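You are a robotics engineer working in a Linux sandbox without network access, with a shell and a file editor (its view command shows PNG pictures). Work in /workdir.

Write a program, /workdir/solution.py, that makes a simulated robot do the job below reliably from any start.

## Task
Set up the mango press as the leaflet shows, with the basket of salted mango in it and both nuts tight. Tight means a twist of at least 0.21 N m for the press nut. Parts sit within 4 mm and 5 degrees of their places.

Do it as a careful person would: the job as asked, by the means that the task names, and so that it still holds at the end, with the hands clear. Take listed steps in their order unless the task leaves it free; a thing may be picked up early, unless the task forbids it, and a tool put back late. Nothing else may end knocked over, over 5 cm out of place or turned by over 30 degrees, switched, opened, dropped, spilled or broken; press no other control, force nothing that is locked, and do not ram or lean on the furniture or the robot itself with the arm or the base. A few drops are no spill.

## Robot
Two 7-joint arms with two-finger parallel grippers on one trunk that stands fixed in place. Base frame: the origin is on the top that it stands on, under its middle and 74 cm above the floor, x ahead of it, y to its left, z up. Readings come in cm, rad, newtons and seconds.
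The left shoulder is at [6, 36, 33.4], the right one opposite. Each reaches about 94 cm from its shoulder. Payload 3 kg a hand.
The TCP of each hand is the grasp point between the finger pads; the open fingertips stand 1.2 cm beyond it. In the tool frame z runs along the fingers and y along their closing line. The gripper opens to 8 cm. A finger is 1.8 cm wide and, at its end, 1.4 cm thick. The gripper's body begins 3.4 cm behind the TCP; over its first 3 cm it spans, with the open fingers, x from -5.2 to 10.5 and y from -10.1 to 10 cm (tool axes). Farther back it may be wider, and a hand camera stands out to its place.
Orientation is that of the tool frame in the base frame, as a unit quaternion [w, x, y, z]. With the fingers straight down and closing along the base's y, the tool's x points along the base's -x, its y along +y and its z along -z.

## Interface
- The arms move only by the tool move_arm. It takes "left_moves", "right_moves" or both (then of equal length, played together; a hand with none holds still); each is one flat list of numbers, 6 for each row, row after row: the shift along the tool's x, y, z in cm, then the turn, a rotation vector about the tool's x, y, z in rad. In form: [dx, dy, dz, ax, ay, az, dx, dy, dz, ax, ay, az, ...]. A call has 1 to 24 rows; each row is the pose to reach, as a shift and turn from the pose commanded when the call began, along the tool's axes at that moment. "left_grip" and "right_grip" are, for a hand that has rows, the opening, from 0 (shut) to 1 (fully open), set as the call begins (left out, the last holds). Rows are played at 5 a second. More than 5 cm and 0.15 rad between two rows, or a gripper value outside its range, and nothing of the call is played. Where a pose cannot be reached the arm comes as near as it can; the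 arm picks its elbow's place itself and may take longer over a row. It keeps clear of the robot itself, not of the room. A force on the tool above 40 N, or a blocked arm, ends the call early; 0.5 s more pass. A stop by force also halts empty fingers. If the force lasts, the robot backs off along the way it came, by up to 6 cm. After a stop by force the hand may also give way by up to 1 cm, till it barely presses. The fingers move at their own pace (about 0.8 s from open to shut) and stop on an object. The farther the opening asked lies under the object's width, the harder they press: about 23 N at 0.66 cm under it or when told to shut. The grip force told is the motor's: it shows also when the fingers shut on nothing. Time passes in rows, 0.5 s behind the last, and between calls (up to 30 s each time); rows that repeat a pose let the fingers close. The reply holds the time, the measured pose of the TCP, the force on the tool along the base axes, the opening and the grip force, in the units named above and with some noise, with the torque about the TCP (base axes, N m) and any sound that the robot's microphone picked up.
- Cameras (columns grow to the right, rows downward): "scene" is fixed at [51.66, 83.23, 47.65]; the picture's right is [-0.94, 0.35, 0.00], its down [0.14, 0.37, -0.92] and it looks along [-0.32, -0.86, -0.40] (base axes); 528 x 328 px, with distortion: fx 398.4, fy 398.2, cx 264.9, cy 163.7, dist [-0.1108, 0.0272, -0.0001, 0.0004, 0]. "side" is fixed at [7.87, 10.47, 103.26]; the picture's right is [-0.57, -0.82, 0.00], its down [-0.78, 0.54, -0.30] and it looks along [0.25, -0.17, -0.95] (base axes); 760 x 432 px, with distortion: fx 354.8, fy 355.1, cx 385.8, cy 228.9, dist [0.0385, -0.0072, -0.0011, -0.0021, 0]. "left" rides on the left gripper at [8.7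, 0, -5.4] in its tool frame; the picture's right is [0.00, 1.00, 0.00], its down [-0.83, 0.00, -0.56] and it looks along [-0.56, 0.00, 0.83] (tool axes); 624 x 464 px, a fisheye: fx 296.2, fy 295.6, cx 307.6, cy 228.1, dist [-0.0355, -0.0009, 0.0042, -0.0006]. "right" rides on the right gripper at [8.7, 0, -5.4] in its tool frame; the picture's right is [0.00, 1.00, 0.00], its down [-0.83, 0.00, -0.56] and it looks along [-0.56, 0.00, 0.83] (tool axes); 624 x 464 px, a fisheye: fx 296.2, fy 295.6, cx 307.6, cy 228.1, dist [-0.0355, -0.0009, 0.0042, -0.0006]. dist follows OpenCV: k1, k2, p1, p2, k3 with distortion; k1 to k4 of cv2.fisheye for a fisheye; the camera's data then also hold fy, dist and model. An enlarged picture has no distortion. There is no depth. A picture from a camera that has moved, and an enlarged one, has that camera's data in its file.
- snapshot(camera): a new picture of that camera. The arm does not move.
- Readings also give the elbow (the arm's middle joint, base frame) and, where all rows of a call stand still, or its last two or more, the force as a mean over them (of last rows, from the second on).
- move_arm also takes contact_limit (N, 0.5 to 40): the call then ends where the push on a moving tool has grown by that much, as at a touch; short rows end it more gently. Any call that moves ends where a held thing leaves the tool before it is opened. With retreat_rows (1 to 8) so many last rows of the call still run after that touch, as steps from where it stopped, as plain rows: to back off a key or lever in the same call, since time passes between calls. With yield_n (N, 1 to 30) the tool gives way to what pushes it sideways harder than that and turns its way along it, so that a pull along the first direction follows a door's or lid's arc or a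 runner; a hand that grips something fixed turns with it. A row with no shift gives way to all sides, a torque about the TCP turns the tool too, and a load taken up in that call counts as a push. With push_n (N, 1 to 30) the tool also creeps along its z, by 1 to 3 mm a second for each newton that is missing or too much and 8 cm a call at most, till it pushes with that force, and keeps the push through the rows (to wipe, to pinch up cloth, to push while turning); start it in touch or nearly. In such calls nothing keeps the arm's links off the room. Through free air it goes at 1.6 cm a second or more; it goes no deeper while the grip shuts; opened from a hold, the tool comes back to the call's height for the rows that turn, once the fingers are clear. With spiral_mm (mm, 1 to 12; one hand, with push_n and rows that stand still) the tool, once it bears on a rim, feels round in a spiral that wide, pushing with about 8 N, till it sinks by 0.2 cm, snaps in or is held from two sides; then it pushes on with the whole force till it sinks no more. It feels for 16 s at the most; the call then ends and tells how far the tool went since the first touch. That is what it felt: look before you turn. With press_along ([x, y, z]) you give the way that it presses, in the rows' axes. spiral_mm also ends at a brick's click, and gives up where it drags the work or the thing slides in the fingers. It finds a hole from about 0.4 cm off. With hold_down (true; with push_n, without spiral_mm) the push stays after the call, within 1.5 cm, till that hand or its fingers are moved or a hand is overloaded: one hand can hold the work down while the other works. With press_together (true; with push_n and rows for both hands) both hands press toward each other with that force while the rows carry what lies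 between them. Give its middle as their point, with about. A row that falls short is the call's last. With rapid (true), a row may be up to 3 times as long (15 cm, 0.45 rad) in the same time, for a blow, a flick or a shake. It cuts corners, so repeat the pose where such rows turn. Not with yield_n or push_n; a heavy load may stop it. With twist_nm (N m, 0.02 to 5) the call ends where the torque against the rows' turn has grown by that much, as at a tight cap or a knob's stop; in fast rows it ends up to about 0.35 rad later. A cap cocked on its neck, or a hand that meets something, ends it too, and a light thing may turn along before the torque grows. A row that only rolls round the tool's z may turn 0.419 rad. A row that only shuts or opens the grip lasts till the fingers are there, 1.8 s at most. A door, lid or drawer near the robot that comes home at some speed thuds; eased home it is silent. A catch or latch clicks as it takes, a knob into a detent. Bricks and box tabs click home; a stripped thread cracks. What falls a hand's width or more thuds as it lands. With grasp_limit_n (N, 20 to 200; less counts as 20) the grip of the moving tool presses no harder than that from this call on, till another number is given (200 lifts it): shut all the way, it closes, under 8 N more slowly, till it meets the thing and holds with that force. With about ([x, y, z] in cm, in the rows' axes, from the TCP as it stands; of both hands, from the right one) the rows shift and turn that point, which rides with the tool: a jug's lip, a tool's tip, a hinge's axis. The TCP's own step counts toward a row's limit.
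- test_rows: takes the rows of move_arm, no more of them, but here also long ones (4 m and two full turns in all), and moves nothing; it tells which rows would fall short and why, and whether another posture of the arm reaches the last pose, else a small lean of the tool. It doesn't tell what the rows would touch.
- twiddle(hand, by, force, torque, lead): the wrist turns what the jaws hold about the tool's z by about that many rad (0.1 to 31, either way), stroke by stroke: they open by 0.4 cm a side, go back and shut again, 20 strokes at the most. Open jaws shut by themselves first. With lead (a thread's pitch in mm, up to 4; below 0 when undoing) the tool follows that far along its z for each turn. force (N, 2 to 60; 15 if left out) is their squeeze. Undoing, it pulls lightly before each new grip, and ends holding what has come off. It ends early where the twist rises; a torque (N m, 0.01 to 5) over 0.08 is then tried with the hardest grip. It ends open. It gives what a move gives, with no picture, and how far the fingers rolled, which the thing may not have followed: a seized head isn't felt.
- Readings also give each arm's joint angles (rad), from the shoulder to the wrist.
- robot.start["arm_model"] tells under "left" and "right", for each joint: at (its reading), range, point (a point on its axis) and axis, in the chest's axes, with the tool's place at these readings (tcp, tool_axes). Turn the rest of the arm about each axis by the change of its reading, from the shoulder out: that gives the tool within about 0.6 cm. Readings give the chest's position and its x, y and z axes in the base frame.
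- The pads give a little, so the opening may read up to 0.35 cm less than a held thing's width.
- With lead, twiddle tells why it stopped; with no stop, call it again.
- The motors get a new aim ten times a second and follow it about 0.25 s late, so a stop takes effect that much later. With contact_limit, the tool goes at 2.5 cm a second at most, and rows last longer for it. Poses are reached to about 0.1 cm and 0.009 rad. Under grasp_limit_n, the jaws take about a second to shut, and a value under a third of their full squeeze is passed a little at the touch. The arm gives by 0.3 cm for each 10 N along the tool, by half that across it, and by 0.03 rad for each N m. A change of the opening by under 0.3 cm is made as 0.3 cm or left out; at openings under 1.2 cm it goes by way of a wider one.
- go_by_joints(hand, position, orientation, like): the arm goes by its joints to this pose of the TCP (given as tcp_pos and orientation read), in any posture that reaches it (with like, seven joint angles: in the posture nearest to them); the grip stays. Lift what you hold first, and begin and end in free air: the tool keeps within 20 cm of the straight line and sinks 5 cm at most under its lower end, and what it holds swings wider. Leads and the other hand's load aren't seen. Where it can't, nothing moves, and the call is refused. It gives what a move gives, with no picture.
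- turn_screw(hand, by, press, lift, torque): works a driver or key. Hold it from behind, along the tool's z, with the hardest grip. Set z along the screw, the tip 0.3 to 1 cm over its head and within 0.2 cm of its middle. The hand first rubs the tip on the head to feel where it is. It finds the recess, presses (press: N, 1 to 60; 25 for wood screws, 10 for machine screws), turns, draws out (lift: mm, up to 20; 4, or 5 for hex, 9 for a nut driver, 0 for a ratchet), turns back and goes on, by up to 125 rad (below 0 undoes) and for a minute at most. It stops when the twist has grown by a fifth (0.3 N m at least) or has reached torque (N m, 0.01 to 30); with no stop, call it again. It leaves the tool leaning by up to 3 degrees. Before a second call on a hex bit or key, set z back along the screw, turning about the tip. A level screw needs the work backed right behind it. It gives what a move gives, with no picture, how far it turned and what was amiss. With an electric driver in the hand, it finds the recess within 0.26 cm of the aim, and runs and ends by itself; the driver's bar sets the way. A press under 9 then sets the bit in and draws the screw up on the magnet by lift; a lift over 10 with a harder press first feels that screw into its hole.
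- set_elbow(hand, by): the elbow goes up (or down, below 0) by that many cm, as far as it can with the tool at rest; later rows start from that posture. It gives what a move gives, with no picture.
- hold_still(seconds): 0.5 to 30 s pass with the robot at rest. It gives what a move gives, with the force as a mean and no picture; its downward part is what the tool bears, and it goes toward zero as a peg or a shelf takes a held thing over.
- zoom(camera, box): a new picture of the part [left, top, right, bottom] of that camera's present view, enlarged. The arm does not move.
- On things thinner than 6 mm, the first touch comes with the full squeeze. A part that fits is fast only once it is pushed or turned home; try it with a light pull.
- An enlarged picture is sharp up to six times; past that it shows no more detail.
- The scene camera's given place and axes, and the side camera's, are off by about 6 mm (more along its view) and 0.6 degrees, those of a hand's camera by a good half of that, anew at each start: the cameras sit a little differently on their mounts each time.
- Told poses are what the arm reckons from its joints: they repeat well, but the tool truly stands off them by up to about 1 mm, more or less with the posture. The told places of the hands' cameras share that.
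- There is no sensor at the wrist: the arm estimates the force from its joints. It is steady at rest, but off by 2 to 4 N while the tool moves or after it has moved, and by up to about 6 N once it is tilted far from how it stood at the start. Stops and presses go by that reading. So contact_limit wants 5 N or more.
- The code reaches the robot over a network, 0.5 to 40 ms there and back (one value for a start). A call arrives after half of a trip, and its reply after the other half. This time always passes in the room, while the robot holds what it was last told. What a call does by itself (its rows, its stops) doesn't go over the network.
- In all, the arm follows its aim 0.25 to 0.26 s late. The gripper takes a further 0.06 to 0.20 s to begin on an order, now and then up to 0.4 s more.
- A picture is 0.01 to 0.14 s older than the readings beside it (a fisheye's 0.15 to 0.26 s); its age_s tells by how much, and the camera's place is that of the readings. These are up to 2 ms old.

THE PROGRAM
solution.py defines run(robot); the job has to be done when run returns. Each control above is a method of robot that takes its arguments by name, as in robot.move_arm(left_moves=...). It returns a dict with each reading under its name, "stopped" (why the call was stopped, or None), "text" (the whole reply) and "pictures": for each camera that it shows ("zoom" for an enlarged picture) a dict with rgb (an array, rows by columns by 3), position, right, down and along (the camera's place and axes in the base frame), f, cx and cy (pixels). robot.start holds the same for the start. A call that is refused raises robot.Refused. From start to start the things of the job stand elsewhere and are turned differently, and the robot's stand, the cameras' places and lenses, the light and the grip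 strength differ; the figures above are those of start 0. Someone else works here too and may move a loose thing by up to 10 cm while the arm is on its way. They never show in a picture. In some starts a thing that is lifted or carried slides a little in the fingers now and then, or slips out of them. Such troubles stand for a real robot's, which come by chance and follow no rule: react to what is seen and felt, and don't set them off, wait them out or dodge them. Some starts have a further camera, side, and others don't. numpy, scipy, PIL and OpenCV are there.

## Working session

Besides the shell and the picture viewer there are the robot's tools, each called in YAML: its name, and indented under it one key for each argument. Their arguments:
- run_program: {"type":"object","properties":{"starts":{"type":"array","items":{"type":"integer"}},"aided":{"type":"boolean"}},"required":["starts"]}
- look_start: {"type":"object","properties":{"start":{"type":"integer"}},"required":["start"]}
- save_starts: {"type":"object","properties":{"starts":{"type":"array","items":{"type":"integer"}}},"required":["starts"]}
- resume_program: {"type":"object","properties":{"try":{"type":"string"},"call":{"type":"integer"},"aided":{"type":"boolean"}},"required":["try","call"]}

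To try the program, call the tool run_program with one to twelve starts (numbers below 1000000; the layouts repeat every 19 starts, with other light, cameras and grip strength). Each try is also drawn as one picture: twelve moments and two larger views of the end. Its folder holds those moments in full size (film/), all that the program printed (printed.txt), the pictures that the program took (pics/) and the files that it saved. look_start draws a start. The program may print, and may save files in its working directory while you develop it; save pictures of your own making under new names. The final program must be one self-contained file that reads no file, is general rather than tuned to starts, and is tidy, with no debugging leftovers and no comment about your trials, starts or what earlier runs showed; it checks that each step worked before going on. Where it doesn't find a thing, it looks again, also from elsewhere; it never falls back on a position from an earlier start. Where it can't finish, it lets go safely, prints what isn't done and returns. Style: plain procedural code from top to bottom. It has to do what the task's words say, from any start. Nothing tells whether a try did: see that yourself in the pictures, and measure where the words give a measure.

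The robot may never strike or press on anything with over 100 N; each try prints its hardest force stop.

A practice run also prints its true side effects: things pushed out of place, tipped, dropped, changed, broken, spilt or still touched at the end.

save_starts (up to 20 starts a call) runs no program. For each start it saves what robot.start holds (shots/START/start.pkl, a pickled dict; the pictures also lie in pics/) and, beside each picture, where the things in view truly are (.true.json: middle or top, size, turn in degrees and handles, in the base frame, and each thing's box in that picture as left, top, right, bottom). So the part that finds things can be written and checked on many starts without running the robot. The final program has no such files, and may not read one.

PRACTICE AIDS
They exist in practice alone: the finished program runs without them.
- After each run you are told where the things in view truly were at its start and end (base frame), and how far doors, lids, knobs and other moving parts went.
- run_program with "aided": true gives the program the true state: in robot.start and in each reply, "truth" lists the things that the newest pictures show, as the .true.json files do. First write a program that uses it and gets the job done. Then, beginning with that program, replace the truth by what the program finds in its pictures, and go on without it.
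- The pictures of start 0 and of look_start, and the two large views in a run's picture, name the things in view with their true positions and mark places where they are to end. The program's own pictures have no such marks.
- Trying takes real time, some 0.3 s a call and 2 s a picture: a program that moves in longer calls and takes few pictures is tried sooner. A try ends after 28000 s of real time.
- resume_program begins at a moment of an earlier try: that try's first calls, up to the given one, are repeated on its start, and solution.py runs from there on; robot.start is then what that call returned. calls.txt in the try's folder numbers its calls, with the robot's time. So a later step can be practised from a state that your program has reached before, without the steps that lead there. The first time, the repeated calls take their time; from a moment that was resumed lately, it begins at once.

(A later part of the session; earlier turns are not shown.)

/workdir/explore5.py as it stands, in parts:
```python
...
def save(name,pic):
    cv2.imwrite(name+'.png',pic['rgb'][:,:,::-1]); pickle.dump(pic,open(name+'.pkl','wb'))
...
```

```bash
cd /workdir && cat src/c_vision.py
```

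```text
# ---------------------------------------------------------------- seeing

SURE = 0.35


def look(job, hand):
    call(job, "hold_still", seconds=0.5)
    picture = call(job, "snapshot", camera=hand)["pictures"][hand]
    return make_view(picture, job.mount[hand], tool(job, hand), opening(job, hand))


def make_view(picture, mount, tool_pose, width):
    told = np.eye(4)
    told[:3] = np.column_stack([picture[key] for key in ("right", "down", "along", "position")])
    image = cv2.GaussianBlur(picture["rgb"].astype(np.float32), (0, 0), 0.6)
    slope = [cv2.Sobel(image, -1, *axis) / 8 for axis in ((1, 0), (0, 1))]
    busy = np.sqrt((slope[0] ** 2 + slope[1] ** 2).mean(-1)) / (image.mean(-1) + 25)
    hand = [(0, 0, (2.6, 10.2), -12.0, -3.4)]
    for sign in (-1, 1):
        hand += [(0, sign * (width / 2 + 0.7), (0.9, 0.7), -0.7, 1.2),
                 (0, sign * (width / 2 + 1.7), (1.1, 1.2), -3.4, -0.6)]
    return Record(lens=picture, image=image, busy=busy, eye=told @ mount, tool=tool_pose, hand=hand)


def project(view, points):
    x, y, z = np.moveaxis(apply(inverse(view.eye), points), -1, 0)
    lens, off_axis = view.lens, np.hypot(x, y) + 1e-9
    angle = np.arctan2(off_axis, z)
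    scale = angle * np.polyval([*lens["dist"][::-1], 1], np.minimum(angle, 1.3) ** 2) / off_axis
    return np.stack([lens["cx"] + lens["f"] * x * scale, lens["cy"] + lens["fy"] * y * scale], -1)


def sample(image, pixels):
    pixels = pixels.astype(np.float32)
    return cv2.remap(image, pixels[..., 0], pixels[..., 1], cv2.INTER_LINEAR, borderMode=cv2.BORDER_REPLICATE)


def behind(points, eye, tiers, pose, margin):
    """Which of the points this shape hides from the eye."""
    start = apply(inverse(pose), points)
    ray = apply(inverse(pose), eye[:3, 3]) - start + 1e-9
    hidden = np.zeros(start.shape[:-1], bool)
    for x, y, size, bottom, top in tiers:
        half = np.r_[np.broadcast_to(size, 2), (top - bottom) / 2] + margin
        offset = start - [x, y, (top + bottom) / 2]
        crossings = (-offset - half * np.sign(ray)) / ray, (-offset + half * np.sign(ray)) / ray
        first, last = np.maximum(crossings[0].max(-1), 0), np.minimum(crossings[1].min(-1), 1)
        hit = first < last
        if np.isscalar(size):
            nearest = -(offset * ray)[..., :2].sum(-1) / (ray[..., :2] ** 2).sum(-1)
            closest = offset + np.clip(nearest, first, last)[..., None] * ray
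            hit &= np.linalg.norm(closest[..., :2], axis=-1) < half[0]
        hidden |= hit
    return hidden


def in_sight(view, points, screens):
    """Which of the points the picture shows; screens are the things that may hide them."""
    pixels, lens = project(view, points), view.lens
    height, width = view.image.shape[:2]
    shown = ((pixels > 4) & (pixels < [width - 5, height - 5])).all(-1)
    shown &= np.linalg.norm(pixels - [width / 2, height / 2], axis=-1) < 0.485 * width
    shown &= ~behind(points, view.eye, view.hand, view.tool, 0.1)
    for name, pose in screens:
        shown &= ~behind(points, view.eye, SHAPES[name], pose, 0.15)
    return shown


def edges(view, name, pose):
    """Points on the edges that this part turns to the camera, and their directions."""
    camera = apply(inverse(pose), view.eye[:3, 3])
    spacing = np.clip(np.linalg.norm(camera) / 60, 0.15, 0.6)
    points, directions = [], []
    rings = list(MARKS.get(name, []))
    for x, y, size, bottom, top in SHAPES[name]:
        rings += [(x, y, size, bottom), (x, y, size, top)]
        across = camera[:2] - [x, y]
        if np.isscalar(size) and np.linalg.norm(across) > 1.2 * size:
            heights = np.arange(bottom + spacing, top - spacing / 2, spacing)
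            for sign in (-1, 1):
                angle = np.arctan2(across[1], across[0]) + sign * np.arccos(size / np.linalg.norm(across))
                points += [(x + size * np.cos(angle), y + size * np.sin(angle), z) for z in heights]
                directions += [(0, 0, 1)] * len(heights)
    for x, y, size, z in rings:
        ring, normals = outline(size, spacing)
        points += list(ring + [x, y, z])
        directions += list(np.cross([0, 0, 1], normals))
    points, directions = np.array(points), np.array(directions)
    shown = ~behind(apply(pose, points), view.eye, SHAPES[name], pose, -0.02)
    return points[shown], directions[shown]


def edge_marks(view, name, pose_at, guess, screens, reach):
    """Looks across each edge of the model for edges in the picture.

    Gives their offsets in pixels, their strengths, and how the offsets change with the
    numbers that set the pose.
    """
    pose = pose_at(guess)
    points, directions = edges(view, name, pose)
    shown = in_sight(view, apply(pose, points), screens)
    points, directions = points[shown], directions[shown]
    if not shown.any():
        return np.zeros((0, 5)), np.zeros((0, 5)), np.zeros((0, len(guess)))
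    pixels = project(view, apply(pose, points))
    along = project(view, apply(pose, points + 0.01 * directions)) - pixels
    along /= np.linalg.norm(along, axis=1, keepdims=True) + 1e-9
    across = along[:, ::-1] * [1, -1]
    slopes = np.stack([((project(view, apply(pose_at(guess + step), points)) - pixels) * across).sum(1)
                       for step in 1e-4 * np.eye(len(guess))], -1) / 1e-4
    offsets = np.arange(-reach - 7, reach + 7.1, 0.5)
    lines = pixels[:, None] + offsets[:, None] * across[:, None]
    colours = np.mean([sample(view.image, lines + step * along[:, None]) for step in (-1.2, 0, 1.2)], 0)
    change = np.sqrt(((colours[:, 2:] - colours[:, :-2]) ** 2).mean(-1))
    contrast = change / (colours[:, 1:-1].mean(-1) + 25)
    # A true outline is plain on one side at least, which the granite's specks are not.
    busy = cv2.blur(sample(view.busy, lines[:, 1:-1]), (7, 1))
    clutter = np.minimum(busy[:, 3:-23], busy[:, 23:-3])
    before, here, after = change[:, 12:-14], change[:, 13:-13], change[:, 14:-12]
    contrast = contrast[:, 13:-13] * ((here > before) & (here >= after))
    strengths = contrast ** 2 / (contrast ** 2 + 0.02 ** 2 + (2 * clutter) ** 2)
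    places = offsets[14:-14] + 0.25 * (after - before) / np.maximum(2 * here - before - after, 1e-6)
    best = np.argsort(-strengths, axis=1)[:, :5]
    return np.take_along_axis(places, best, 1), np.take_along_axis(strengths, best, 1), slopes


def agreement(places, strengths, expected, blur):
    return strengths * np.exp(-0.5 * ((places - expected[..., None]) / blur) ** 2)


def fit(sights, spread, reach=8, search=True):
    """The numbers, each about 0 within its spread, that lay the models on the pictures.

    A sight is (view, name, pose as a function of the numbers, screens). Also gives the
    share of the edges that was found and how many points were in sight.
    """
    spread = np.asarray(spread, float)
    guess = np.zeros(len(spread))
    for reach, blurs in ((reach, np.geomspace(2.5 if search else reach / 2, 1, 8)), (4, (1.0, 0.8, 0.7, 0.7))):
        marks = [edge_marks(view, name, pose_at, guess, screens, reach) for view, name, pose_at, screens in sights]
        places, strengths, slopes = (np.concatenate(column) for column in zip(*marks))
        if len(places) < 12:
            return guess, 0.0, len(places)
        steps = np.zeros((1, len(spread)))
        if search:
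            steps = np.random.default_rng(0).normal(size=(600, len(spread))) * spread
            steps[0] = 0
            merit = agreement(places, strengths, steps @ slopes.T, 1.5).max(-1).mean(-1)
            steps, search = steps[np.argsort(-merit)[:12]], False
        for blur in blurs:
            weights = agreement(places, strengths, steps @ slopes.T, blur) ** 2
            normal = np.einsum("sn,ni,nj->sij", weights.max(-1), slopes, slopes) + np.diag(spread ** -2)
            targets = (weights * places).sum(-1) / (weights.sum(-1) + 1e-12)
            pull = (weights.max(-1) * targets) @ slopes - guess / spread ** 2
            steps = np.linalg.solve(normal, pull[..., None])[..., 0]
        support = agreement(places, strengths, steps @ slopes.T, 0.8).max(-1).mean(-1)
        best = np.argmax(support - 0.002 * (((guess + steps) / spread) ** 2).sum(-1))
        guess = guess + steps[best]
    return guess, support[best], len(places)


def refine(view, name, pose, screens, spread, reach=8):
    """The part's pose, free by that spread in each of its six ways, and the fit's support."""
    spread = np.maximum(spread, 1e-5)
    change, support, _ = fit([(view, name, lambda change: pose @ nudge(change), screens)], spread, reach)
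    return pose @ nudge(change), support


def tinted(view, pixels, name):
    """Which of the pixels have the look of this thing's top face."""
    red, green, blue = np.moveaxis(np.log(sample(view.image, pixels) + 8), -1, 0)
    hue, saturation = np.arctan2(green - blue, red - green) / DEG, np.hypot(green - blue, red - green)
    (h0, h1), (s0, s1) = TINTS[name]
    fits = (h0 <= hue) & (hue <= h1) & (s0 <= saturation) & (saturation <= s1)
    if name == "bed":
        fits &= sample(cv2.medianBlur(view.busy, 5), pixels) > 0.02
    return fits


def top_face(name):
    _, _, size, _, top = SHAPES[name][0]
    return np.vstack([outline(share * np.asarray(size)[()], 0.2)[0] for share in (0.55, 0.85)]) + [0, 0, top]


def scan(view, name, foot, yaws, area, screens, count):
    """The likeliest poses of a thing that stands at this height, by its top face seen from above.

    The area is (x from, x to, y from, y to).
    """
    _, _, size, _, top = SHAPES[name][0]
    cell = 0.2 if np.min(size) < 6 else 0.5
    xs, ys = np.arange(*area[:2], cell), np.arange(*area[2:], cell)
    grid = np.stack(np.broadcast_arrays(xs[:, None], ys, foot + top), -1)
    shown = in_sight(view, grid, screens).astype(np.float32)
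    pixels = project(view, grid)
    image = sample(cv2.GaussianBlur(view.image, (0, 0), 4 * cell), pixels)
    dx, dy = (cv2.Sobel(image, -1, *axis) / 8 for axis in ((0, 1), (1, 0)))
    power = (dx ** 2 + dy ** 2).mean(-1) + (0.025 * (image.mean(-1) + 25)) ** 2
    layers = [(dx ** 2 - dy ** 2).mean(-1) / power, (2 * dx * dy).mean(-1) / power, 1, tinted(view, pixels, name)]
    layers = [(layer * shown).astype(np.float32) for layer in layers]
    rings = [(0, 0, size)] + [mark[:3] for mark in MARKS.get(name, []) if abs(mark[3] - top) < 0.1]
    half = int(np.linalg.norm(size) / cell) + 2
    best, best_yaw = np.zeros(shown.shape), np.zeros(shown.shape)
    for yaw in yaws:
        kernels = np.zeros((5, 2 * half + 1, 2 * half + 1), np.float32)
        for x, y, ring in rings:
            points, normals = outline(ring, cell / 2)
            nx, ny, _ = apply(frame(yaw=yaw), normals).T
            cells = tuple(np.rint(apply(frame(yaw=yaw), points + [x, y, 0])[:, :2].T / cell + half).astype(int))
            for kernel, weight in zip(kernels, (nx ** 2 - ny ** 2, 2 * nx * ny, 1)):
                np.add.at(kernel, cells, weight / np.sqrt(len(points)))
        face = apply(frame(yaw=yaw), top_face(name))
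        np.add.at(kernels[3], tuple(np.rint(face[:, :2].T / cell + half).astype(int)), 1 / len(face))
        kernels[:3] /= kernels[2].sum()
        a, b, seen, tint = (cv2.filter2D(layer, -1, kernel, borderType=cv2.BORDER_CONSTANT)
                            for layer, kernel in zip(layers, kernels))
        score = (a + b) / np.maximum(seen, 0.7) * (0.3 + 0.7 * np.minimum(1, tint / np.maximum(seen, 0.5)))
        best, best_yaw = np.maximum(best, score), np.where(score > best, yaw, best_yaw)
    peaks = np.argwhere((best == cv2.dilate(best, np.ones((9, 9)))) & (best > 0.1))
    peaks = sorted(map(tuple, peaks), key=lambda peak: -best[peak])[:count]
    return [(frame(xs[i], ys[j], foot, best_yaw[i, j]), best[i, j]) for i, j in peaks]


def merit(view, name, pose, screens, support):
    """How sure it is that the thing stands there: by its edges, its colour and its dark holes."""
    face = apply(pose, top_face(name))
    shown, pixels = in_sight(view, face, screens), project(view, face)[None]
    share = (tinted(view, pixels, name)[0] & shown).sum() / max(shown.sum(), 0.5 * len(face))
    sure = support * min(1, 0.2 + share * (2 if name == "basket" else 1))
    if name in ("bar", "nut"):
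        holes = apply(pose, np.array([(x, y, z) for x, y, _, z in MARKS[name]]))
        red = view.image[..., 0]
        dark = sample(red, project(view, holes)[None]) < 0.8 * np.median(sample(red, pixels))
        sure *= 0.3 + 0.7 * dark.mean()
    return sure


def standing(job):
    """The press and all that is on it."""
    return [("bed", job.bed)] + [(name, job.bed @ pose) for name, pose in job.built]


def tipped(view, name, pose, way):
    """A level part tipped up on its edge, with its top still where this view shows it."""
    _, _, size, _, top = SHAPES[name][0]
    guess = pose @ nudge(13 * DEG * np.array([0, 0, 0, np.cos(way), np.sin(way), 0]))
    guess[2, 3] += pose[2, 3] - apply(guess, outline(size, 0.5)[0])[:, 2].min()
    old, new = (apply(each, np.array([0, 0, top])) - view.eye[:3, 3] for each in (pose, guess))
    return frame(*(old * new[2] / old[2] - new)) @ guess


def locate(job, view, name, guess, screens, spread):
    """Lays the model of a loose part on the picture, near the guess. Gives its pose and merit.

    Where the guess leans, as a fallen part may on its neighbour, the tilt is fitted too.
    """
    size = SHAPES[name][0][2]
    x, y, _ = np.abs(apply(inverse(job.board), guess[:3, 3]))
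    ground = BOARD_TOP if x < 12.5 and y < 33.5 else 0
    turn = 0 if np.isscalar(size) else spread / 12
    reach = round(np.clip(2.5 * spread * view.lens["f"] / np.linalg.norm(view.eye[:3, 3] - guess[:3, 3]), 5, 18))
    if tilt_of(guess) < 2 * DEG:
        level = frame(*guess[:2, 3], ground, yaw_of(guess))
        pose, support = refine(view, name, level, screens, [spread, spread, 0.03, 0, 0, turn], reach)
        return pose, merit(view, name, pose, screens, support)
    pose, spreads = guess, np.array([spread, spread, 0.2, 0.07, 0.07, turn])
    for scale in (1, 0.4):
        pose, support = refine(view, name, pose, screens, scale * spreads, reach)
    rests = abs(apply(pose, outline(size, 0.5)[0])[:, 2].min() - ground) < 0.6
    return pose, rests * (merit(view, name, pose, screens, support) - 0.08)


def find(job, view, name, screens):
    """Searches the work area for a part. Gives poses and merits, the best first."""
    def judged(guess):
        pose, sure = locate(job, view, name, guess, screens, 0.35)
        ray = view.eye[:3, 3] - pose[:3, 3]
        return pose, sure * min(1, ray[2] / np.linalg.norm(ray) / 0.7) ** 2

    x, y = job.board[:2, 3]
    yaws = np.arange(0, 180, 4) * DEG if name == "bar" else [0]
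    guesses = scan(view, name, BOARD_TOP, yaws, (x - 25, x + 19, y - 46, y + 46), screens, 6)
    found = sorted((judged(guess) for guess, _ in guesses), key=lambda hit: -hit[1])
    if found and found[0][1] < 0.5 and name != "nut":
        found += [judged(tipped(view, name, pose, way * DEG))
                  for pose, sure in found[:2] if sure > 0.12 for way in range(0, 360, 45)]
    return sorted(found, key=lambda hit: -hit[1])


def calibrate(views, bed, board):
    """Finds how the camera sits on the hand from its views of the bed and the board.

    The numbers are six for the camera, three each for the bed and the board, and three
    for the arm's own error in each view.
    """
    def pose_at(index, base, first):
        def pose(t):
            eye, (x, y, yaw) = views[index].eye, t[first:first + 3]
            arm = frame(*t[12 + 3 * index:15 + 3 * index])
            return eye @ inverse(eye @ nudge(t[:6])) @ arm @ base @ frame(x, y, 0, yaw)
        return pose

    sights = [(view, "bed", pose_at(i, bed, 6), []) for i, view in enumerate(views)]
    sights += [(view, "board", pose_at(i, board, 9), [("bed", bed)]) for i, view in enumerate(views)]
    spread = [0.25, 0.25, 0.6] + [0.006] * 3 + [0.5, 0.5, 0.02] * 2 + [0.02] * 3 * len(views)
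    t, support, _ = fit(sights, spread, 18, search=False)
    return nudge(t[:6]), bed @ frame(t[6], t[7], 0, t[8]), board @ frame(t[9], t[10], 0, t[11]), support


def find_base(views, name):
    """Finds the board or the bare bed in these views, or gives None."""
    foot, step = (0, 2) if name == "board" else (BOARD_TOP, 5)
    best, most = None, SURE
    for view in views:
        for guess, _ in scan(view, name, foot, np.arange(-20, 21, step) * DEG, (0, 65, -60, 60), [], 3):
            fits = [refine(each, name, guess, [], [0.7, 0.7, 0.03, 0, 0, 0.03], 14) for each in views]
            sure = np.mean([merit(each, name, pose, [], support) for each, (pose, support) in zip(views, fits)])
            if sure > most:
                best, most = at_height(fits[0][0], foot), sure
    return best


def fit_press(job, view, guess, screens, spread):
    """Lays the model of the press as built so far on the picture. Gives the bed's pose and the support."""
    base = at_height(guess, BOARD_TOP)
    pieces = [("bed", np.eye(4))] + job.built
    sights = [(view, name, lambda t, piece=piece: base @ frame(*t) @ piece,
               screens + [(kind, base @ pose) for kind, pose in pieces if pose is not piece])
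              for name, piece in pieces]
    t, support, _ = fit(sights, [spread, spread, 0.06, spread / 20], 8 if spread < 0.3 else 18)
    return base @ frame(*t), support


def track_press(job, view, screens):
    """Notes where the press stands now. Tells whether it could be made out."""
    bed, support = fit_press(job, view, job.bed, screens, 0.15)
    if support < 0.45:
        x, y = job.bed[:2, 3]
        yaws = yaw_of(job.bed) + np.arange(-30, 31, 5) * DEG
        for guess, _ in scan(view, "bed", BOARD_TOP, yaws, (x - 15, x + 15, y - 20, y + 20), screens, 3):
            rough, _ = fit_press(job, view, guess, screens, 0.7)
            elsewhere, better = fit_press(job, view, rough, screens, 0.15)
            if better > max(support + 0.03, 0.42):
                bed, support = elsewhere, better
    if support > SURE:
        job.bed = bed
    return support > SURE


def see_held(view, name, hold):
    """How the part lies in the fingers, and the fit's support."""
    def held(t):
        return nudge(t) @ hold

    spread = [0.15, 0.08, 0.3, 0.004] + ([0.02, 0.03] if name == "bar" else [0.008, 1e-5])
    t, support, _ = fit([(view, name, lambda t: view.tool @ held(t), [])], spread, 18)
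    return held(t), support


def shows_seated(job, view, name, seat):
    """Whether the picture shows the part on its seat on the press."""
    if not track_press(job, view, [(name, job.bed @ seat)]):
        return False
    pose, support = refine(view, name, job.bed @ seat, standing(job), [0.1, 0.1, 0.3, 0.02, 0.02, 0.01], 14)
    error = inverse(job.bed @ seat) @ pose
    return support > 0.42 and apart(error, np.eye(4)) < 0.4 and error[2, 3] < 0.45 and tilt_of(error) < 5 * DEG
```

```bash
cd /workdir && cat src/d_job.py; cat src/z_dev.py; cat mk.sh rep.sh
```

```text
# ---------------------------------------------------------------- finding the way about

def survey(job, inward=0):
    """Both hands look along the board, each from its own end."""
    for hand in (job.hand, other(job.hand)):
        vantage = pointing_down(44, (27 - inward) * SIDE[hand], 34, -90 * DEG * SIDE[hand])
        must(travel(job, hand, vantage), "going to look at the board")
    return [look(job, hand) for hand in HANDS]


def tune_camera(job, hand, first_view):
    """Looks at the bed from three more sides and learns how this hand's camera sits."""
    views = [first_view]
    for yaw, z, ahead in ((30, 22, 1), (-60, 30, -2), (-150, 22, 1)):
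        vantage = job.bed @ pointing_down(0, 0, z - BOARD_TOP, yaw * DEG * SIDE[hand]) @ frame(ahead)
        if go_to(job, [(hand, [vantage])]):
            views.append(look(job, hand))
    mount, bed, board, support = calibrate(views, job.bed, job.board)
    if len(views) < 3 or support < 0.55:
        return False
    job.mount[hand], job.bed, job.board = job.mount[hand] @ mount, bed, board
    first_view.eye = first_view.eye @ mount
    return True


def get_bearings(job):
    """Finds the board and the bed and tunes both cameras. Gives two views of the board."""
    for hand in HANDS:
        must(rise(job, hand, 34, 3.0), "raising the hands")
    for inward in (0, 7, -5):
        views = survey(job, inward)
        board, bed = find_base(views, "board"), find_base(views, "bed")
        if board is not None and bed is not None:
            job.board, job.bed = board, bed
            if tune_camera(job, "right", views[1]) and tune_camera(job, "left", views[0]):
                return views
    raise Trouble("the press bed was not found")


def overlaps(name, pose, things):
    """Whether a part at this pose would take up room that one of those things has."""
    feet, sky = apply(pose, top_face(name)) * [1, 1, 0], frame(*pose[:2, 3], 1000)
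    return any(behind(feet, sky, SHAPES[kind], there, 0).mean() > (0.05 if kind == name else 0.25)
               for kind, there in things)


def take_stock(job, views):
    """Lists the loose parts that these views show. Tells whether all of them showed well."""
    job.loose, complete = [], True
    for name in ("basket", "plate", "bar", "dish", "block", "nut"):
        wanted = (2 if name == "nut" else 1) - sum(name == built for built, _ in job.built)
        hits = [hit for view in views if wanted for hit in find(job, view, name, standing(job) + job.loose)]
        for pose, sure in sorted(hits, key=lambda hit: -hit[1]):
            if wanted and sure > SURE and not overlaps(name, pose, job.loose):
                job.loose.append((name, pose))
                wanted -= 1
                complete &= sure > SURE + 0.08
        complete &= not wanted
    return complete


def search(job, views):
    """Takes stock, and looks from further places as long as a part is missing."""
    for x, y, yaw in ((2, -17, 0), (2, 17, 0), (0, -8, -90), (0, 8, 90)):
        if take_stock(job, views):
            return
        vantage = job.board @ pointing_down(x, y, 30, yaw * DEG)
        hands = sorted(HANDS, key=lambda hand: awkwardness(hand, vantage, 8, obstacles(job)))
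        hand = go_to(job, [(hand, [vantage]) for hand in hands])
        if hand:
            views = views + [look(job, hand)]
    take_stock(job, views)


def place_of(job, name):
    if all(name != loose for loose, _ in job.loose):
        search(job, survey(job))
    for loose, pose in job.loose:
        if name == loose:
            return pose
    raise Trouble(f"the {name} was not found")


# ---------------------------------------------------------------- picking up

def aim_grasp(job, plan):
    """Looks at the part from where the hand is and lays the grasp on it."""
    name, place = plan.name, place_of(job, plan.name)
    view = look(job, plan.hand)
    job.loose = [thing for thing in job.loose if thing[1] is not place]
    screens = standing(job) + job.loose
    pose, sure = locate(job, view, name, place, screens, 0.25)
    for elsewhere, surer in find(job, view, name, screens):
        if surer > sure + 0.1 and not overlaps(name, elsewhere, job.loose):
            pose, sure = elsewhere, surer
    if sure < SURE:
        raise Trouble(f"the {name} is no longer where it was")
    if np.dot(pose[:, 0], place[:, 0]) < 0:
        pose = pose @ frame(yaw=np.pi)
    job.loose.insert(0, (name, pose))
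    if apart(pose, place) > 0.7 or np.linalg.norm(turn_of(pose @ inverse(place))) > 5 * DEG:
        raise Trouble(f"the {name} has been moved")
    plan.grasp = pose @ inverse(place) @ plan.grasp


def go_down(job, plan, goal):
    stopped = move(job, plan.hand, goal, 0.5, contact_limit=9) or settle(job, plan.hand, goal)
    if stopped:
        job.barred.append((plan.hand, plan.grasp))
        job.loose = []
    must(stopped, f"reaching for the {plan.name}")


def pick_up(job, name, seat):
    part = PARTS[name]
    plan = plan_carry(job, name, place_of(job, name), seat)
    hand = plan.hand
    stopped = travel(job, hand, drawn_back(plan.grasp, carry_height(name)))
    if stopped:
        job.barred.append((hand, plan.grasp))
    must(stopped, f"going to the {name}")
    set_jaws(job, hand, free_width(name))
    aim_grasp(job, plan)
    go_down(job, plan, plan.grasp @ frame(z=part.grip - part.height - 2.5))
    aim_grasp(job, plan)
    go_down(job, plan, plan.grasp)
    job.carried, plan.place = plan, job.loose.pop(0)[1]
    set_jaws(job, hand, 0)
    if not max(0.04, part.width - 0.5) < opening(job, hand) < part.width + 0.4:
        raise Trouble(f"the fingers did not close on the {name}")
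    must(rise(job, hand, carry_height(name), 1.5), f"lifting the {name}")
    return plan


def let_go(job):
    """Puts back what the working hand still holds, and takes the hand up."""
    plan, hand = job.carried, job.hand
    if plan:
        call(job, "hold_still", seconds=1.5)
        here = tool(job, hand)
        if opening(job, hand) > 0.04 and np.linalg.norm(here[:3, 3] - plan.grasp[:3, 3]) > 0.5:
            height = carry_height(plan.name)
            if apart(here, drawn_back(plan.grasp, here[2, 3])) > 1:
                move(job, hand, at_height(here, height), 1.0)
                move(job, hand, drawn_back(plan.grasp, height), 2.0)
            move(job, hand, plan.grasp, 0.5, contact_limit=8)
        set_jaws(job, hand, free_width(plan.name))
        job.carried = None
        job.loose.insert(0, (plan.name, plan.place))
    rise(job, hand, TRAVEL)


# ---------------------------------------------------------------- building

def tool_for(job, plan, foot):
    """Where the tool has to be for the held part to stand over its seat with its foot at this height."""
    return frame(z=foot - PARTS[plan.name].seat) @ job.bed @ plan.seat @ inverse(plan.hold)


def line_up(job, plan):
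    """Measures the held part and the press in one picture. Tells how far the press has moved."""
    view, before = look(job, plan.hand), job.bed
    plan.hold, support = see_held(view, plan.name, plan.hold)
    if opening(job, plan.hand) < 0.04 or support < SURE:
        raise Trouble(f"the {plan.name} does not lie in the fingers as it should")
    if not track_press(job, view, [(plan.name, view.tool @ plan.hold)]):
        raise Trouble("the press cannot be made out")
    return apart(job.bed, before)


def is_home(job, plan):
    """Whether the held part has come down to its seat. The press may hide much of it by now."""
    hold, support = see_held(look(job, plan.hand), plan.name, plan.hold)
    if support > 0.45:
        plan.hold = hold
    return (tool(job, plan.hand) @ plan.hold)[2, 3] < PARTS[plan.name].seat + 0.3


def lower_home(job, plan):
    """Carries the part over its seat and lowers it till it rests there."""
    name, hand, part = plan.name, plan.hand, PARTS[plan.name]
    doing, high, low = f"bringing the {name} to the press", carry_height(name) - part.grip, part.entry + 0.8
    # The bar would hide the press from the camera, so it halts beside it for the pictures.
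    beside = frame(6.0 if name == "bar" else 0)
    for attempt in range(4):
        must(move(job, hand, at_height(tool(job, hand), carry_height(name)), 1.0), doing)
        must(move(job, hand, beside @ tool_for(job, plan, high), 2.5), doing)
        line_up(job, plan)
        must(move(job, hand, beside @ tool_for(job, plan, high), 1.0), doing)
        if (move(job, hand, beside @ tool_for(job, plan, low), 0.5, contact_limit=9) or line_up(job, plan) > 0.5
                or move(job, hand, tool_for(job, plan, low), 0.5, contact_limit=9)):
            continue
        must(settle(job, hand, tool_for(job, plan, part.entry + 0.4)), doing)
        move(job, hand, tool_for(job, plan, part.seat - 0.35), 0.2, contact_limit=8)
        if is_home(job, plan):
            return
        if attempt:
            down = [float(value) for value in -tool(job, hand)[2, :3]]
            call(job, "move_arm", **{hand + "_moves": [0.0] * 12}, push_n=7, spiral_mm=3, press_along=down)
            if is_home(job, plan):
                return
    raise Trouble(f"the {name} did not go into its place")


def set_down(job, plan):
    lower_home(job, plan)
    set_jaws(job, plan.hand, PARTS[plan.name].width + 1.2)
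    job.carried = None
    must(rise(job, plan.hand, max(TRAVEL, tool(job, plan.hand)[2, 3] + 5)), f"leaving the {plan.name}")


def sits_well(job, name, seat):
    """Whether the part shows on its seat, from where the hand is or else from two other sides."""
    if shows_seated(job, look(job, job.hand), name, seat):
        return True
    for yaw in (50, -50):
        vantage = pointing_down(*(job.bed @ seat)[:2, 3], TRAVEL + 3, yaw * DEG)
        hand = go_to(job, [(hand, [vantage]) for hand in (job.hand, other(job.hand))])
        if hand and shows_seated(job, look(job, hand), name, seat):
            return True
    return False


def run_down(job, hand, grip):
    """Turns the nut on for a few turns. Tells whether the twist rose to that of a tight nut."""
    must(move(job, hand, grip, 0.4, contact_limit=8) or settle(job, hand, grip), "reaching for the nut on its post")
    stopped = call(job, "twiddle", hand=hand, by=17.5, lead=PITCH_MM, torque=TIGHT_NM)["stopped"] or ""
    if "hold nothing" in stopped:
        raise Trouble("the nut has come off its post")
    return "twist" in stopped


def tighten(job, start):
    """Screws the nut down from the top of its post till it has been felt tight twice. Gives its pose there."""
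    seat = at_height(start, NUT_SEAT - BOARD_TOP)

    def grip(hand, z=NUT_SEAT + 1.7):
        axis = job.bed @ seat
        return pointing_down(*axis[:2, 3], z, azimuth(hand, axis) - SIDE[hand] * 60 * DEG)

    hand = go_to(job, [(hand, [grip(hand, TRAVEL), grip(hand)]) for hand in (job.hand, other(job.hand))])
    if not hand:
        raise Trouble("neither hand can get at the nut on its post")
    set_jaws(job, hand, free_width("nut"))
    track_press(job, look(job, hand), [("nut", job.bed @ start)])
    must(settle(job, hand, grip(hand, TRAVEL)), "reaching for the nut on its post")
    felt_tight = 0
    for _ in range(7):
        felt_tight += run_down(job, hand, grip(hand))
        if felt_tight == 2:
            break
    must(rise(job, hand, TRAVEL, 1.0), "leaving the nut")
    if not (felt_tight and sits_well(job, "nut", seat)):
        raise Trouble("the nut did not come down tight")
    return seat


def build(job, name, y):
    """Puts one part on the press, with fresh tries where something goes wrong."""
    seat, brought = frame(0, y, PARTS[name].seat - BOARD_TOP, 90 * DEG), False
    for tries_left in range(11, -1, -1):
        try:
            if not (brought and sits_well(job, name, seat)):
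                plan = pick_up(job, name, seat)
                brought = True
                set_down(job, plan)
                if not sits_well(job, name, seat):
                    raise Trouble(f"the {name} does not sit in its place")
            job.built.append((name, tighten(job, seat) if name == "nut" else seat))
            return
        except Trouble as trouble:
            if not tries_left:
                raise
            print(f"Trying the {name} again: {trouble}.")
            let_go(job)


def run(robot):
    job = Record(robot=robot, readings=robot.start, hand="left", mount={hand: np.eye(4) for hand in HANDS},
                 board=None, bed=None, loose=[], built=[], barred=[], carried=None)
    steps = [("dish", 0), ("basket", 0), ("plate", 0), ("block", 0), ("bar", 0), ("nut", POST), ("nut", -POST)]
    try:
        search(job, get_bearings(job))
        for name, y in steps:
            build(job, name, y)
        print("The mango press is set up, and both nuts are tight.")
    except (Trouble, robot.Refused) as trouble:
        let_go(job)
        print(f"Stopped: {trouble}. Not done: {', '.join(name for name, _ in steps[len(job.built):])}.")
    travel(job, job.hand, aside(job.hand))


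# ==== DEV HOOKS
import pickle, time
NAMES={'brine dish':'dish','mango basket':'basket','pressing plate':'plate','pressure block':'block','press bar':'bar','press nut':'nut','press bed':'bed'}
LOG=[]; STATE=Record(job=None,truth=None,worst=0)
def say(*a):
    with open('log.txt','a') as f: print(f"[{STATE.job.readings['time_s']:.0f} p{len(LOG)}]",*a,file=f)
def r2(a): return np.round(a,2).tolist()
_call=call
def call(job,control,**a):
    STATE.job=job
    r=_call(job,control,**a)
    if r.get('truth'): STATE.truth=r['truth']
    if 'right_elbow' in r and job.board is not None:
        gap=r['right_elbow'][1]-job.board[1,3]+52
        if gap<2: say('ELBOW gap',round(gap,1),r['right_elbow'],r['right_tcp_pos'])
    if control=='test_rows' and 'fall short' in r['text']: say('  no:',r['text'][:110].replace('\n',' '))
    if control=='twiddle': say('twiddle',a,r.get('fingers rolled'),r.get('strokes'),r['stopped'],r[a['hand']+'_tcp_pos'],r[a['hand']+'_wrist_force'],r[a['hand']+'_wrist_torque'])
    elif r['stopped']: say('  stop',control,r['stopped'][:110],r.get(job.hand+'_tcp_pos'),r.get(job.hand+'_wrist_force'))
    if a.get(job.hand+'_grip')==0: say('  grip',r[job.hand+'_gripper_force'],r[job.hand+'_opening'])
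    if 'spiral_mm' in a or control in('go_by_joints','set_elbow'): say(control,a if 'spiral_mm' in a else '',r['text'][-300:].replace('\n',' ') if 'spiral_mm' in a else '')
    for line in r['text'].split('\n'):
        if line.lower().startswith(('sound','heard')): say('SOUND',line)
    return r
_look=look
def look(job,hand):
    STATE.truth=None; v=_look(job,hand); T=[]
    for t in STATE.truth or []:
        if t['name'] in NAMES:
            n=NAMES[t['name']]; c=t['centre']
            T.append((n,frame(c[0],c[1],c[2]-t['size'][2]/2 if n!='bed' else 0.8,(t['yaw']+(90 if n=='bed' else 0))*DEG),t['tilt']))
    import sys
    LOG.append(dict(tag=sys._getframe(1).f_code.co_name,hand=hand,pic={k:x for k,x in v.lens.items() if k!='rgb'},tool=v.tool,opening=opening(job,hand),T=T,bed=job.bed,board=job.board,built=list(job.built),loose=list(job.loose),mount=job.mount[hand],time=job.readings['time_s'],plan=job.carried and dict(vars(job.carried))))
    pickle.dump(LOG,open('log.pkl','wb')); v.T=T
    return v
def off(view,name,pose):
    c=[(p,t) for n,p,t in view.T if n==name]
    if not c: return ''
    p,t=min(c,key=lambda a:np.linalg.norm(a[0][:3,3]-pose[:3,3])); return f"err {r2((pose-p)[:3,3])} tilt {t} yaw {yaw_of(p)/DEG:.0f}"
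def hook(name,show):
    f=globals()[name]
    def g(*a,**k):
        r=f(*a,**k); show(r,*a,**k); return r
    globals()[name]=g
hook('calibrate',lambda r,*a:say('calib',r2(r[0][:3,3]),r2(r[1][:2,3]),r2(r[2][:2,3]),round(r[3],2)))
hook('take_stock',lambda r,job,views:say('stock',r,[(n,r2(p[:3,3])) for n,p in job.loose]))
hook('plan_carry',lambda c,job,name,place,seat:say('PLAN',name,c.hand,r2(c.grasp[:3,3]),round(yaw_of(c.grasp@FLIP)/DEG),'->',round(yaw_of(c.seat)/DEG),'lean',round(tilt_of(c.grasp)/DEG),'cost',round(c.cost,1),'room',round(clearance(c.hand,c.grasp,free_width(name),obstacles(job,place)),1)))
hook('locate',lambda r,job,view,name,guess,screens,spread:spread==0.25 and say('  locate',name,r2(r[0][:3,3]),round(r[1],2),off(view,name,r[0])))
hook('see_held',lambda r,view,name,hold:say('  held',name,r2(r[0][:3,3]),r2(turn_of(r[0]@inverse(hold))/DEG),'foot',r2((view.tool@r[0])[2,3]),round(r[1],2),'open',LOG[-1]['opening'],off(view,name,view.tool@r[0])))
hook('fit_press',lambda r,job,view,guess,screens,spread:say('  press',r2(r[0][:3,3]),round(yaw_of(r[0])/DEG,1),round(r[1],2),off(view,'bed',r[0])))
hook('refine',lambda r,view,name,pose,screens,spread,reach=8:spread[3]==0.02 and say('  seated',name,r2((inverse(pose)@r[0])[:3,3]),round(tilt_of(r[0])/DEG,1),round(r[1],2),off(view,name,r[0])))
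_let_go=let_go
def let_go(job):
    import sys; say('LET GO',sys.exc_info()[1]); _let_go(job)

import os
if os.path.exists('/workdir/chaos.py'): exec(open('/workdir/chaos.py').read())
#!/bin/bash
# mk.sh dev | final
cd /workdir; cat src/a_head.py src/b_arm.py src/c_vision.py src/d_job.py > solution.py
[ "$1" = dev ] && cat src/z_dev.py >> solution.py
python3 -c "import solution" && rm -rf __pycache__ && wc -l solution.py
#!/bin/bash
for d in runs/$1*; do python3 - $d <<'P'
import sys,re
t=open(sys.argv[1]+'/log.txt').read(); out=[]; tw=''; y=[]; g=None
for l in t.split('\n'):
    if ' grip ' in l and not g: g=l.split()[3]
    if '] twiddle' in l:
        m=re.search(r'\} (\S+) (\d+) (.*?) \[(.*?)\]',l); tw+=f"{float(m[1]):.0f}/{m[2]}"+('R' if 'twist' in m[3] else '' if m[3]=='None' else '?'+m[3][:30])+' '
    if 'seated nut' in l:
        m=re.search(r'yaw (-?\d+)',l); tw+=f"<{m[1] if m else '?'}> "
    if re.search('SOUND|ELBOW|CHAOS',l) or ('  stop' in l and 'changed by as much' not in l): out.append(re.sub(r'; the commanded.*?(?=\[)',' ',l)[:150])
print(sys.argv[1][5:],'grip',g,tw); [print('   ',o) for o in out]
P
done
```

```bash
cd /workdir && cat src/t_reach.py; cat t_plan.py; tail -n 12 runs/026_start34/calls.txt | cut -c1-150; sed -n 355,366p runs/026_start34/calls.txt | cut -c1-150; ls runs/026_start34 runs/026_start34/film
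```

```text
def restore(robot,run,i):
    l=pickle.load(open(f'/workdir/runs/{run}/log.pkl','rb'))
    mount={h:[e['mount'] for e in l[:i] if e['hand']==h][-1] for h in HANDS}
    e=l[i-1]
    return Record(robot=robot,readings=robot.start,hand=e['hand'],mount=mount,board=e['board'],bed=e['bed'],loose=e['loose'],built=e['built'],barred=[],carried=None)
def run(robot):
    job=restore(robot,'021_start36',32)
    job.built.append(('block',frame(0,0,8.5)))
    call(job,'hold_still',seconds=0.5)
    name='bar'; place=place_of(job,name); part=PARTS[name]; width=free_width(name); points=obstacles(job,place); seat=frame(0,0,13)
    print(job.loose and [(n,r2(p[:3,3])) for n,p in job.loose])
    def test(hand,ws):
        start=last=tool(job,hand); poses=[]
        for w in ws: poses+=between(hand,last,w,99,1.5); last=w
        t=call(job,'test_rows',**{hand+'_moves':rows_for(start,poses)})['text']
        return t[t.index('(row'):][7:70] if 'fall short' in t else 'ok'
    for hand in HANDS:
        take_turn(job,hand)
        for x in (0,-3,3,-5.5,5.5,-8,8):
          for lean in (0,-8,8,-16,16):
            grip = part.grip + 1.2 * (np.cos(lean * DEG) - 1) + 0.9 * abs(np.sin(lean * DEG))
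            hold = nudge([0, 0, 0, 0, lean * DEG, 0]) @ frame(x, 0, grip) @ FLIP
            for yaw in (-90,90):
                g=frame(*place[:3,3],yaw*DEG)@inverse(hold)
                if g[1,3]<-29.5 or abs(wrist_turn(hand,g))>155*DEG: continue
                print(hand[0],x,lean,yaw,r2(g[:2,3]),'room',round(clearance(hand,g,width,points),1),elbow_is_free(job,hand,g),test(hand,[drawn_back(g,21),g]))
import sys,ds,numpy as np
g=ds.src('a_head','b_arm'); globals().update(g)
l=ds.load('runs/026_start34')[-1]
job=Record(bed=l['bed'],board=l['board'],loose=l['loose'],built=l['built']+[('nut',frame(0,7.8,14.6))])
print([(n,p[:3,3].round(1)) for n,p in job.loose])
place=job.loose[0][1]; P=obstacles(job,place); mast=(np.hypot(P[:,0]-3,P[:,1])<6.1)
part=PARTS['nut']
for label,pts in (('all',P),('no mast',P[~mast])):
  print(label)
  for hand in HANDS:
    for lean in (0,10,-10,20,-20,30,-30):
        grip = part.grip + 1.2 * (np.cos(lean * DEG) - 1) + 0.9 * abs(np.sin(lean * DEG))
        hold = nudge([0, 0, 0, 0, lean * DEG, 0]) @ frame(0, 0, grip) @ FLIP
        r=[(y,round(float(clearance(hand,place@frame(yaw=y*DEG)@inverse(hold),4.9,pts)),1)) for y in range(0,360,15)]
        print(' ',hand,lean,[x for x in r if x[1]>0.05])
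353 629.0 s move_arm
354 629.7 s move_arm
355 692.2 s twiddle
356 693.4 s move_arm
357 694.1 s move_arm
358 694.8 s move_arm
359 695.5 s move_arm
360 747.0 s twiddle
361 748.3 s move_arm
362 749.3 s hold_still
363 749.4 s snapshot
364 758.2 s move_arm
355 692.2 s twiddle
356 693.4 s move_arm
357 694.1 s move_arm
358 694.8 s move_arm
359 695.5 s move_arm
360 747.0 s twiddle
361 748.3 s move_arm
362 749.3 s hold_still
363 749.4 s snapshot
364 758.2 s move_arm
runs/026_start34:
calls.txt
film
film.png
log.pkl
log.txt
pics
printed.txt
solution.py

runs/026_start34/film:
00_0s.png
01_27s.png
02_53s.png
03_88s.png
04_112s.png
05_145s.png
06_192s.png
07_239s.png
08_300s.png
09_372s.png
10_583s.png
11_758s.png
```

View /workdir/start0/pics/000_scene.png

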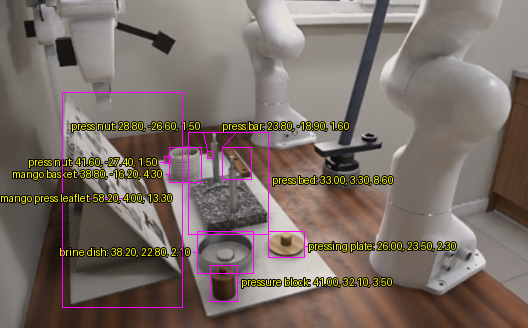

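```bash
cd /workdir && ls shots | head -30; ls runs/026_start34/pics | head -70 | tr '\n' ' '; cat meas.py | head -40; cat mont.py; cat ds.py
```

```text
0
1
10
11
12
13
14
15
16
17
18
2
3
4
5
6
7
8
9
000_left.json 000_left.png 000_right.json 000_right.png 000_scene.json 000_scene.png 000_side.json 000_side.png 006_left.json 006_left.png 008_right.json 008_right.png 014_right.json 014_right.png 022_right.json 022_right.png 027_right.json 027_right.png 033_left.json 033_left.png 041_left.json 041_left.png 046_left.json 046_left.png 056_right.json 056_right.png 065_right.json 065_right.png 077_right.json 077_right.png 083_right.json 083_right.png 091_right.json 091_right.png 096_right.json 096_right.png 104_left.json 104_left.png 112_left.json 112_left.png 124_left.json 124_left.png 130_left.json 130_left.png 137_left.json 137_left.png 142_left.json 142_left.png 150_right.json 150_right.png 158_right.json 158_right.png 169_right.json 169_right.png 173_right.json 173_right.png 181_right.json 181_right.png 185_right.json 185_right.png 192_right.json 192_right.png 200_right.json 200_right.png 213_right.json 213_right.png 219_right.json 219_right.png 224_right.json 224_right.png import numpy as np,cv2,pickle
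from lib0 import project
def load(p): return pickle.load(open(p+'.pkl','rb'))
def ortho(pic,o,u,v,half,n=600,grid=1.0):
    o,u,v=map(lambda a:np.array(a,float),(o,u,v))
    t=np.linspace(-half,half,n); A,B=np.meshgrid(t,-t)
    P=o+A[...,None]*u+B[...,None]*v
    uv=project(pic,P.reshape(-1,3)).reshape(n,n,2).astype(np.float32)
    im=cv2.remap(np.ascontiguousarray(pic['rgb'][:,:,::-1]),uv[...,0],uv[...,1],cv2.INTER_LINEAR)
    if grid:
        ov=im.copy()
        for k in range(-int(half/grid),int(half/grid)+1):
            c=int(round((k*grid+half)/(2*half)*(n-1)))
            cv2.line(ov,(c,0),(c,n),(0,255,255) if k==0 else (255,255,0),1); cv2.line(ov,(0,c),(n,c),(0,255,255) if k==0 else (255,255,0),1)
        im=cv2.addWeighted(im,.75,ov,.25,0)
    return im
def vert(pic,o,half,**k):
    d=np.array(o,float)-pic['position']; d[2]=0; d/=np.linalg.norm(d)
    return ortho(pic,o,[d[1],-d[0],0],[0,0,1],half,**k)
def top(pic,o,half,**k): return ortho(pic,o,[0,-1,0],[1,0,0],half,**k)
def sheet(ims,n,name='m.png'):
    ims=list(ims)
    while len(ims)%n: ims.append(np.zeros_like(ims[0]))
    cv2.imwrite(name,np.vstack([np.hstack(ims[i:i+n]) for i in range(0,len(ims),n)]))
import cv2,numpy as np,sys
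d=sys.argv[1]; n=int(sys.argv[2]); names=sys.argv[3:]
ims=[]
for a in names:
    im=cv2.imread(f'{d}/{a}.png')
    if im is None: im=np.zeros((624,624,3),np.uint8)
    im=np.ascontiguousarray(im[::-1,::-1])
    im=cv2.copyMakeBorder(im,0,max(0,624-im.shape[0]),0,max(0,624-im.shape[1]),0)[:624,:624].copy()
    cv2.putText(im,a,(5,20),0,0.7,(0,255,255),2); ims.append(im)
while len(ims)%n: ims.append(np.zeros_like(ims[0]))
cv2.imwrite('m.png',np.vstack([np.hstack(ims[i:i+n]) for i in range(0,len(ims),n)]))
import pickle,glob,os,cv2,numpy as np
def src(*names):
    g={}
    exec(compile(''.join(open(f'/workdir/src/{n}.py').read() for n in names),'src','exec'),g)
    return g
def load(run):
    L=pickle.load(open(f'{run}/log.pkl','rb'))
    files=sorted([f for f in glob.glob(f'{run}/pics/*.png') if not os.path.basename(f).startswith('000')],key=lambda f:int(os.path.basename(f).split('_')[0]))
    for l,f in zip(L,files):
        assert l['hand'] in f,(f,l['tag'])
        l['file']=f; l['run']=os.path.basename(run)
    return L
def pic(l):
    return dict(l['pic'],rgb=cv2.imread(l['file'])[:,:,::-1].copy())
def overlay(view,px,n=460,pad=14,label='',colors=None):
    lo=px.min(0)-pad; hi=px.max(0)+pad; c=(lo+hi)/2; s=n/max(hi-lo)
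    M=np.array([[-s,0,n/2+s*c[0]],[0,-s,n/2+s*c[1]]])
    im=cv2.warpAffine(np.ascontiguousarray(view.lens['rgb'][:,:,::-1]),M,(n,n),flags=cv2.INTER_CUBIC)
    for i,p in enumerate(px):
        q=M@[p[0],p[1],1]; cv2.circle(im,(int(q[0]*16),int(q[1]*16)),18,(0,255,0) if colors is None else colors[i],-1,cv2.LINE_AA,4)
    cv2.putText(im,label,(4,16),0,0.5,(0,255,255),1,cv2.LINE_AA)
    return im
def sheet(ims,n,name='m.png'):
    ims=list(ims)
    while len(ims)%n: ims.append(np.zeros_like(ims[0]))
    cv2.imwrite(name,np.vstack([np.hstack(ims[i:i+n]) for i in range(0,len(ims),n)]))
```

```bash
cd /workdir && python3 - <<'P'
from PIL import Image
import glob
fs=['start0/pics/000_side.png']+sorted(glob.glob('runs/026_start34/film/11*'))
ims=[Image.open(f).convert('RGB') for f in fs]
print([i.size for i in ims])
W=max(i.size[0] for i in ims); H=sum(i.size[1] for i in ims)
m=Image.new('RGB',(W,H)); y=0
for i in ims: m.paste(i,(0,y)); y+=i.size[1]
m.save('m.png')
P
```

```text
[(760, 432), (640, 400)]
```

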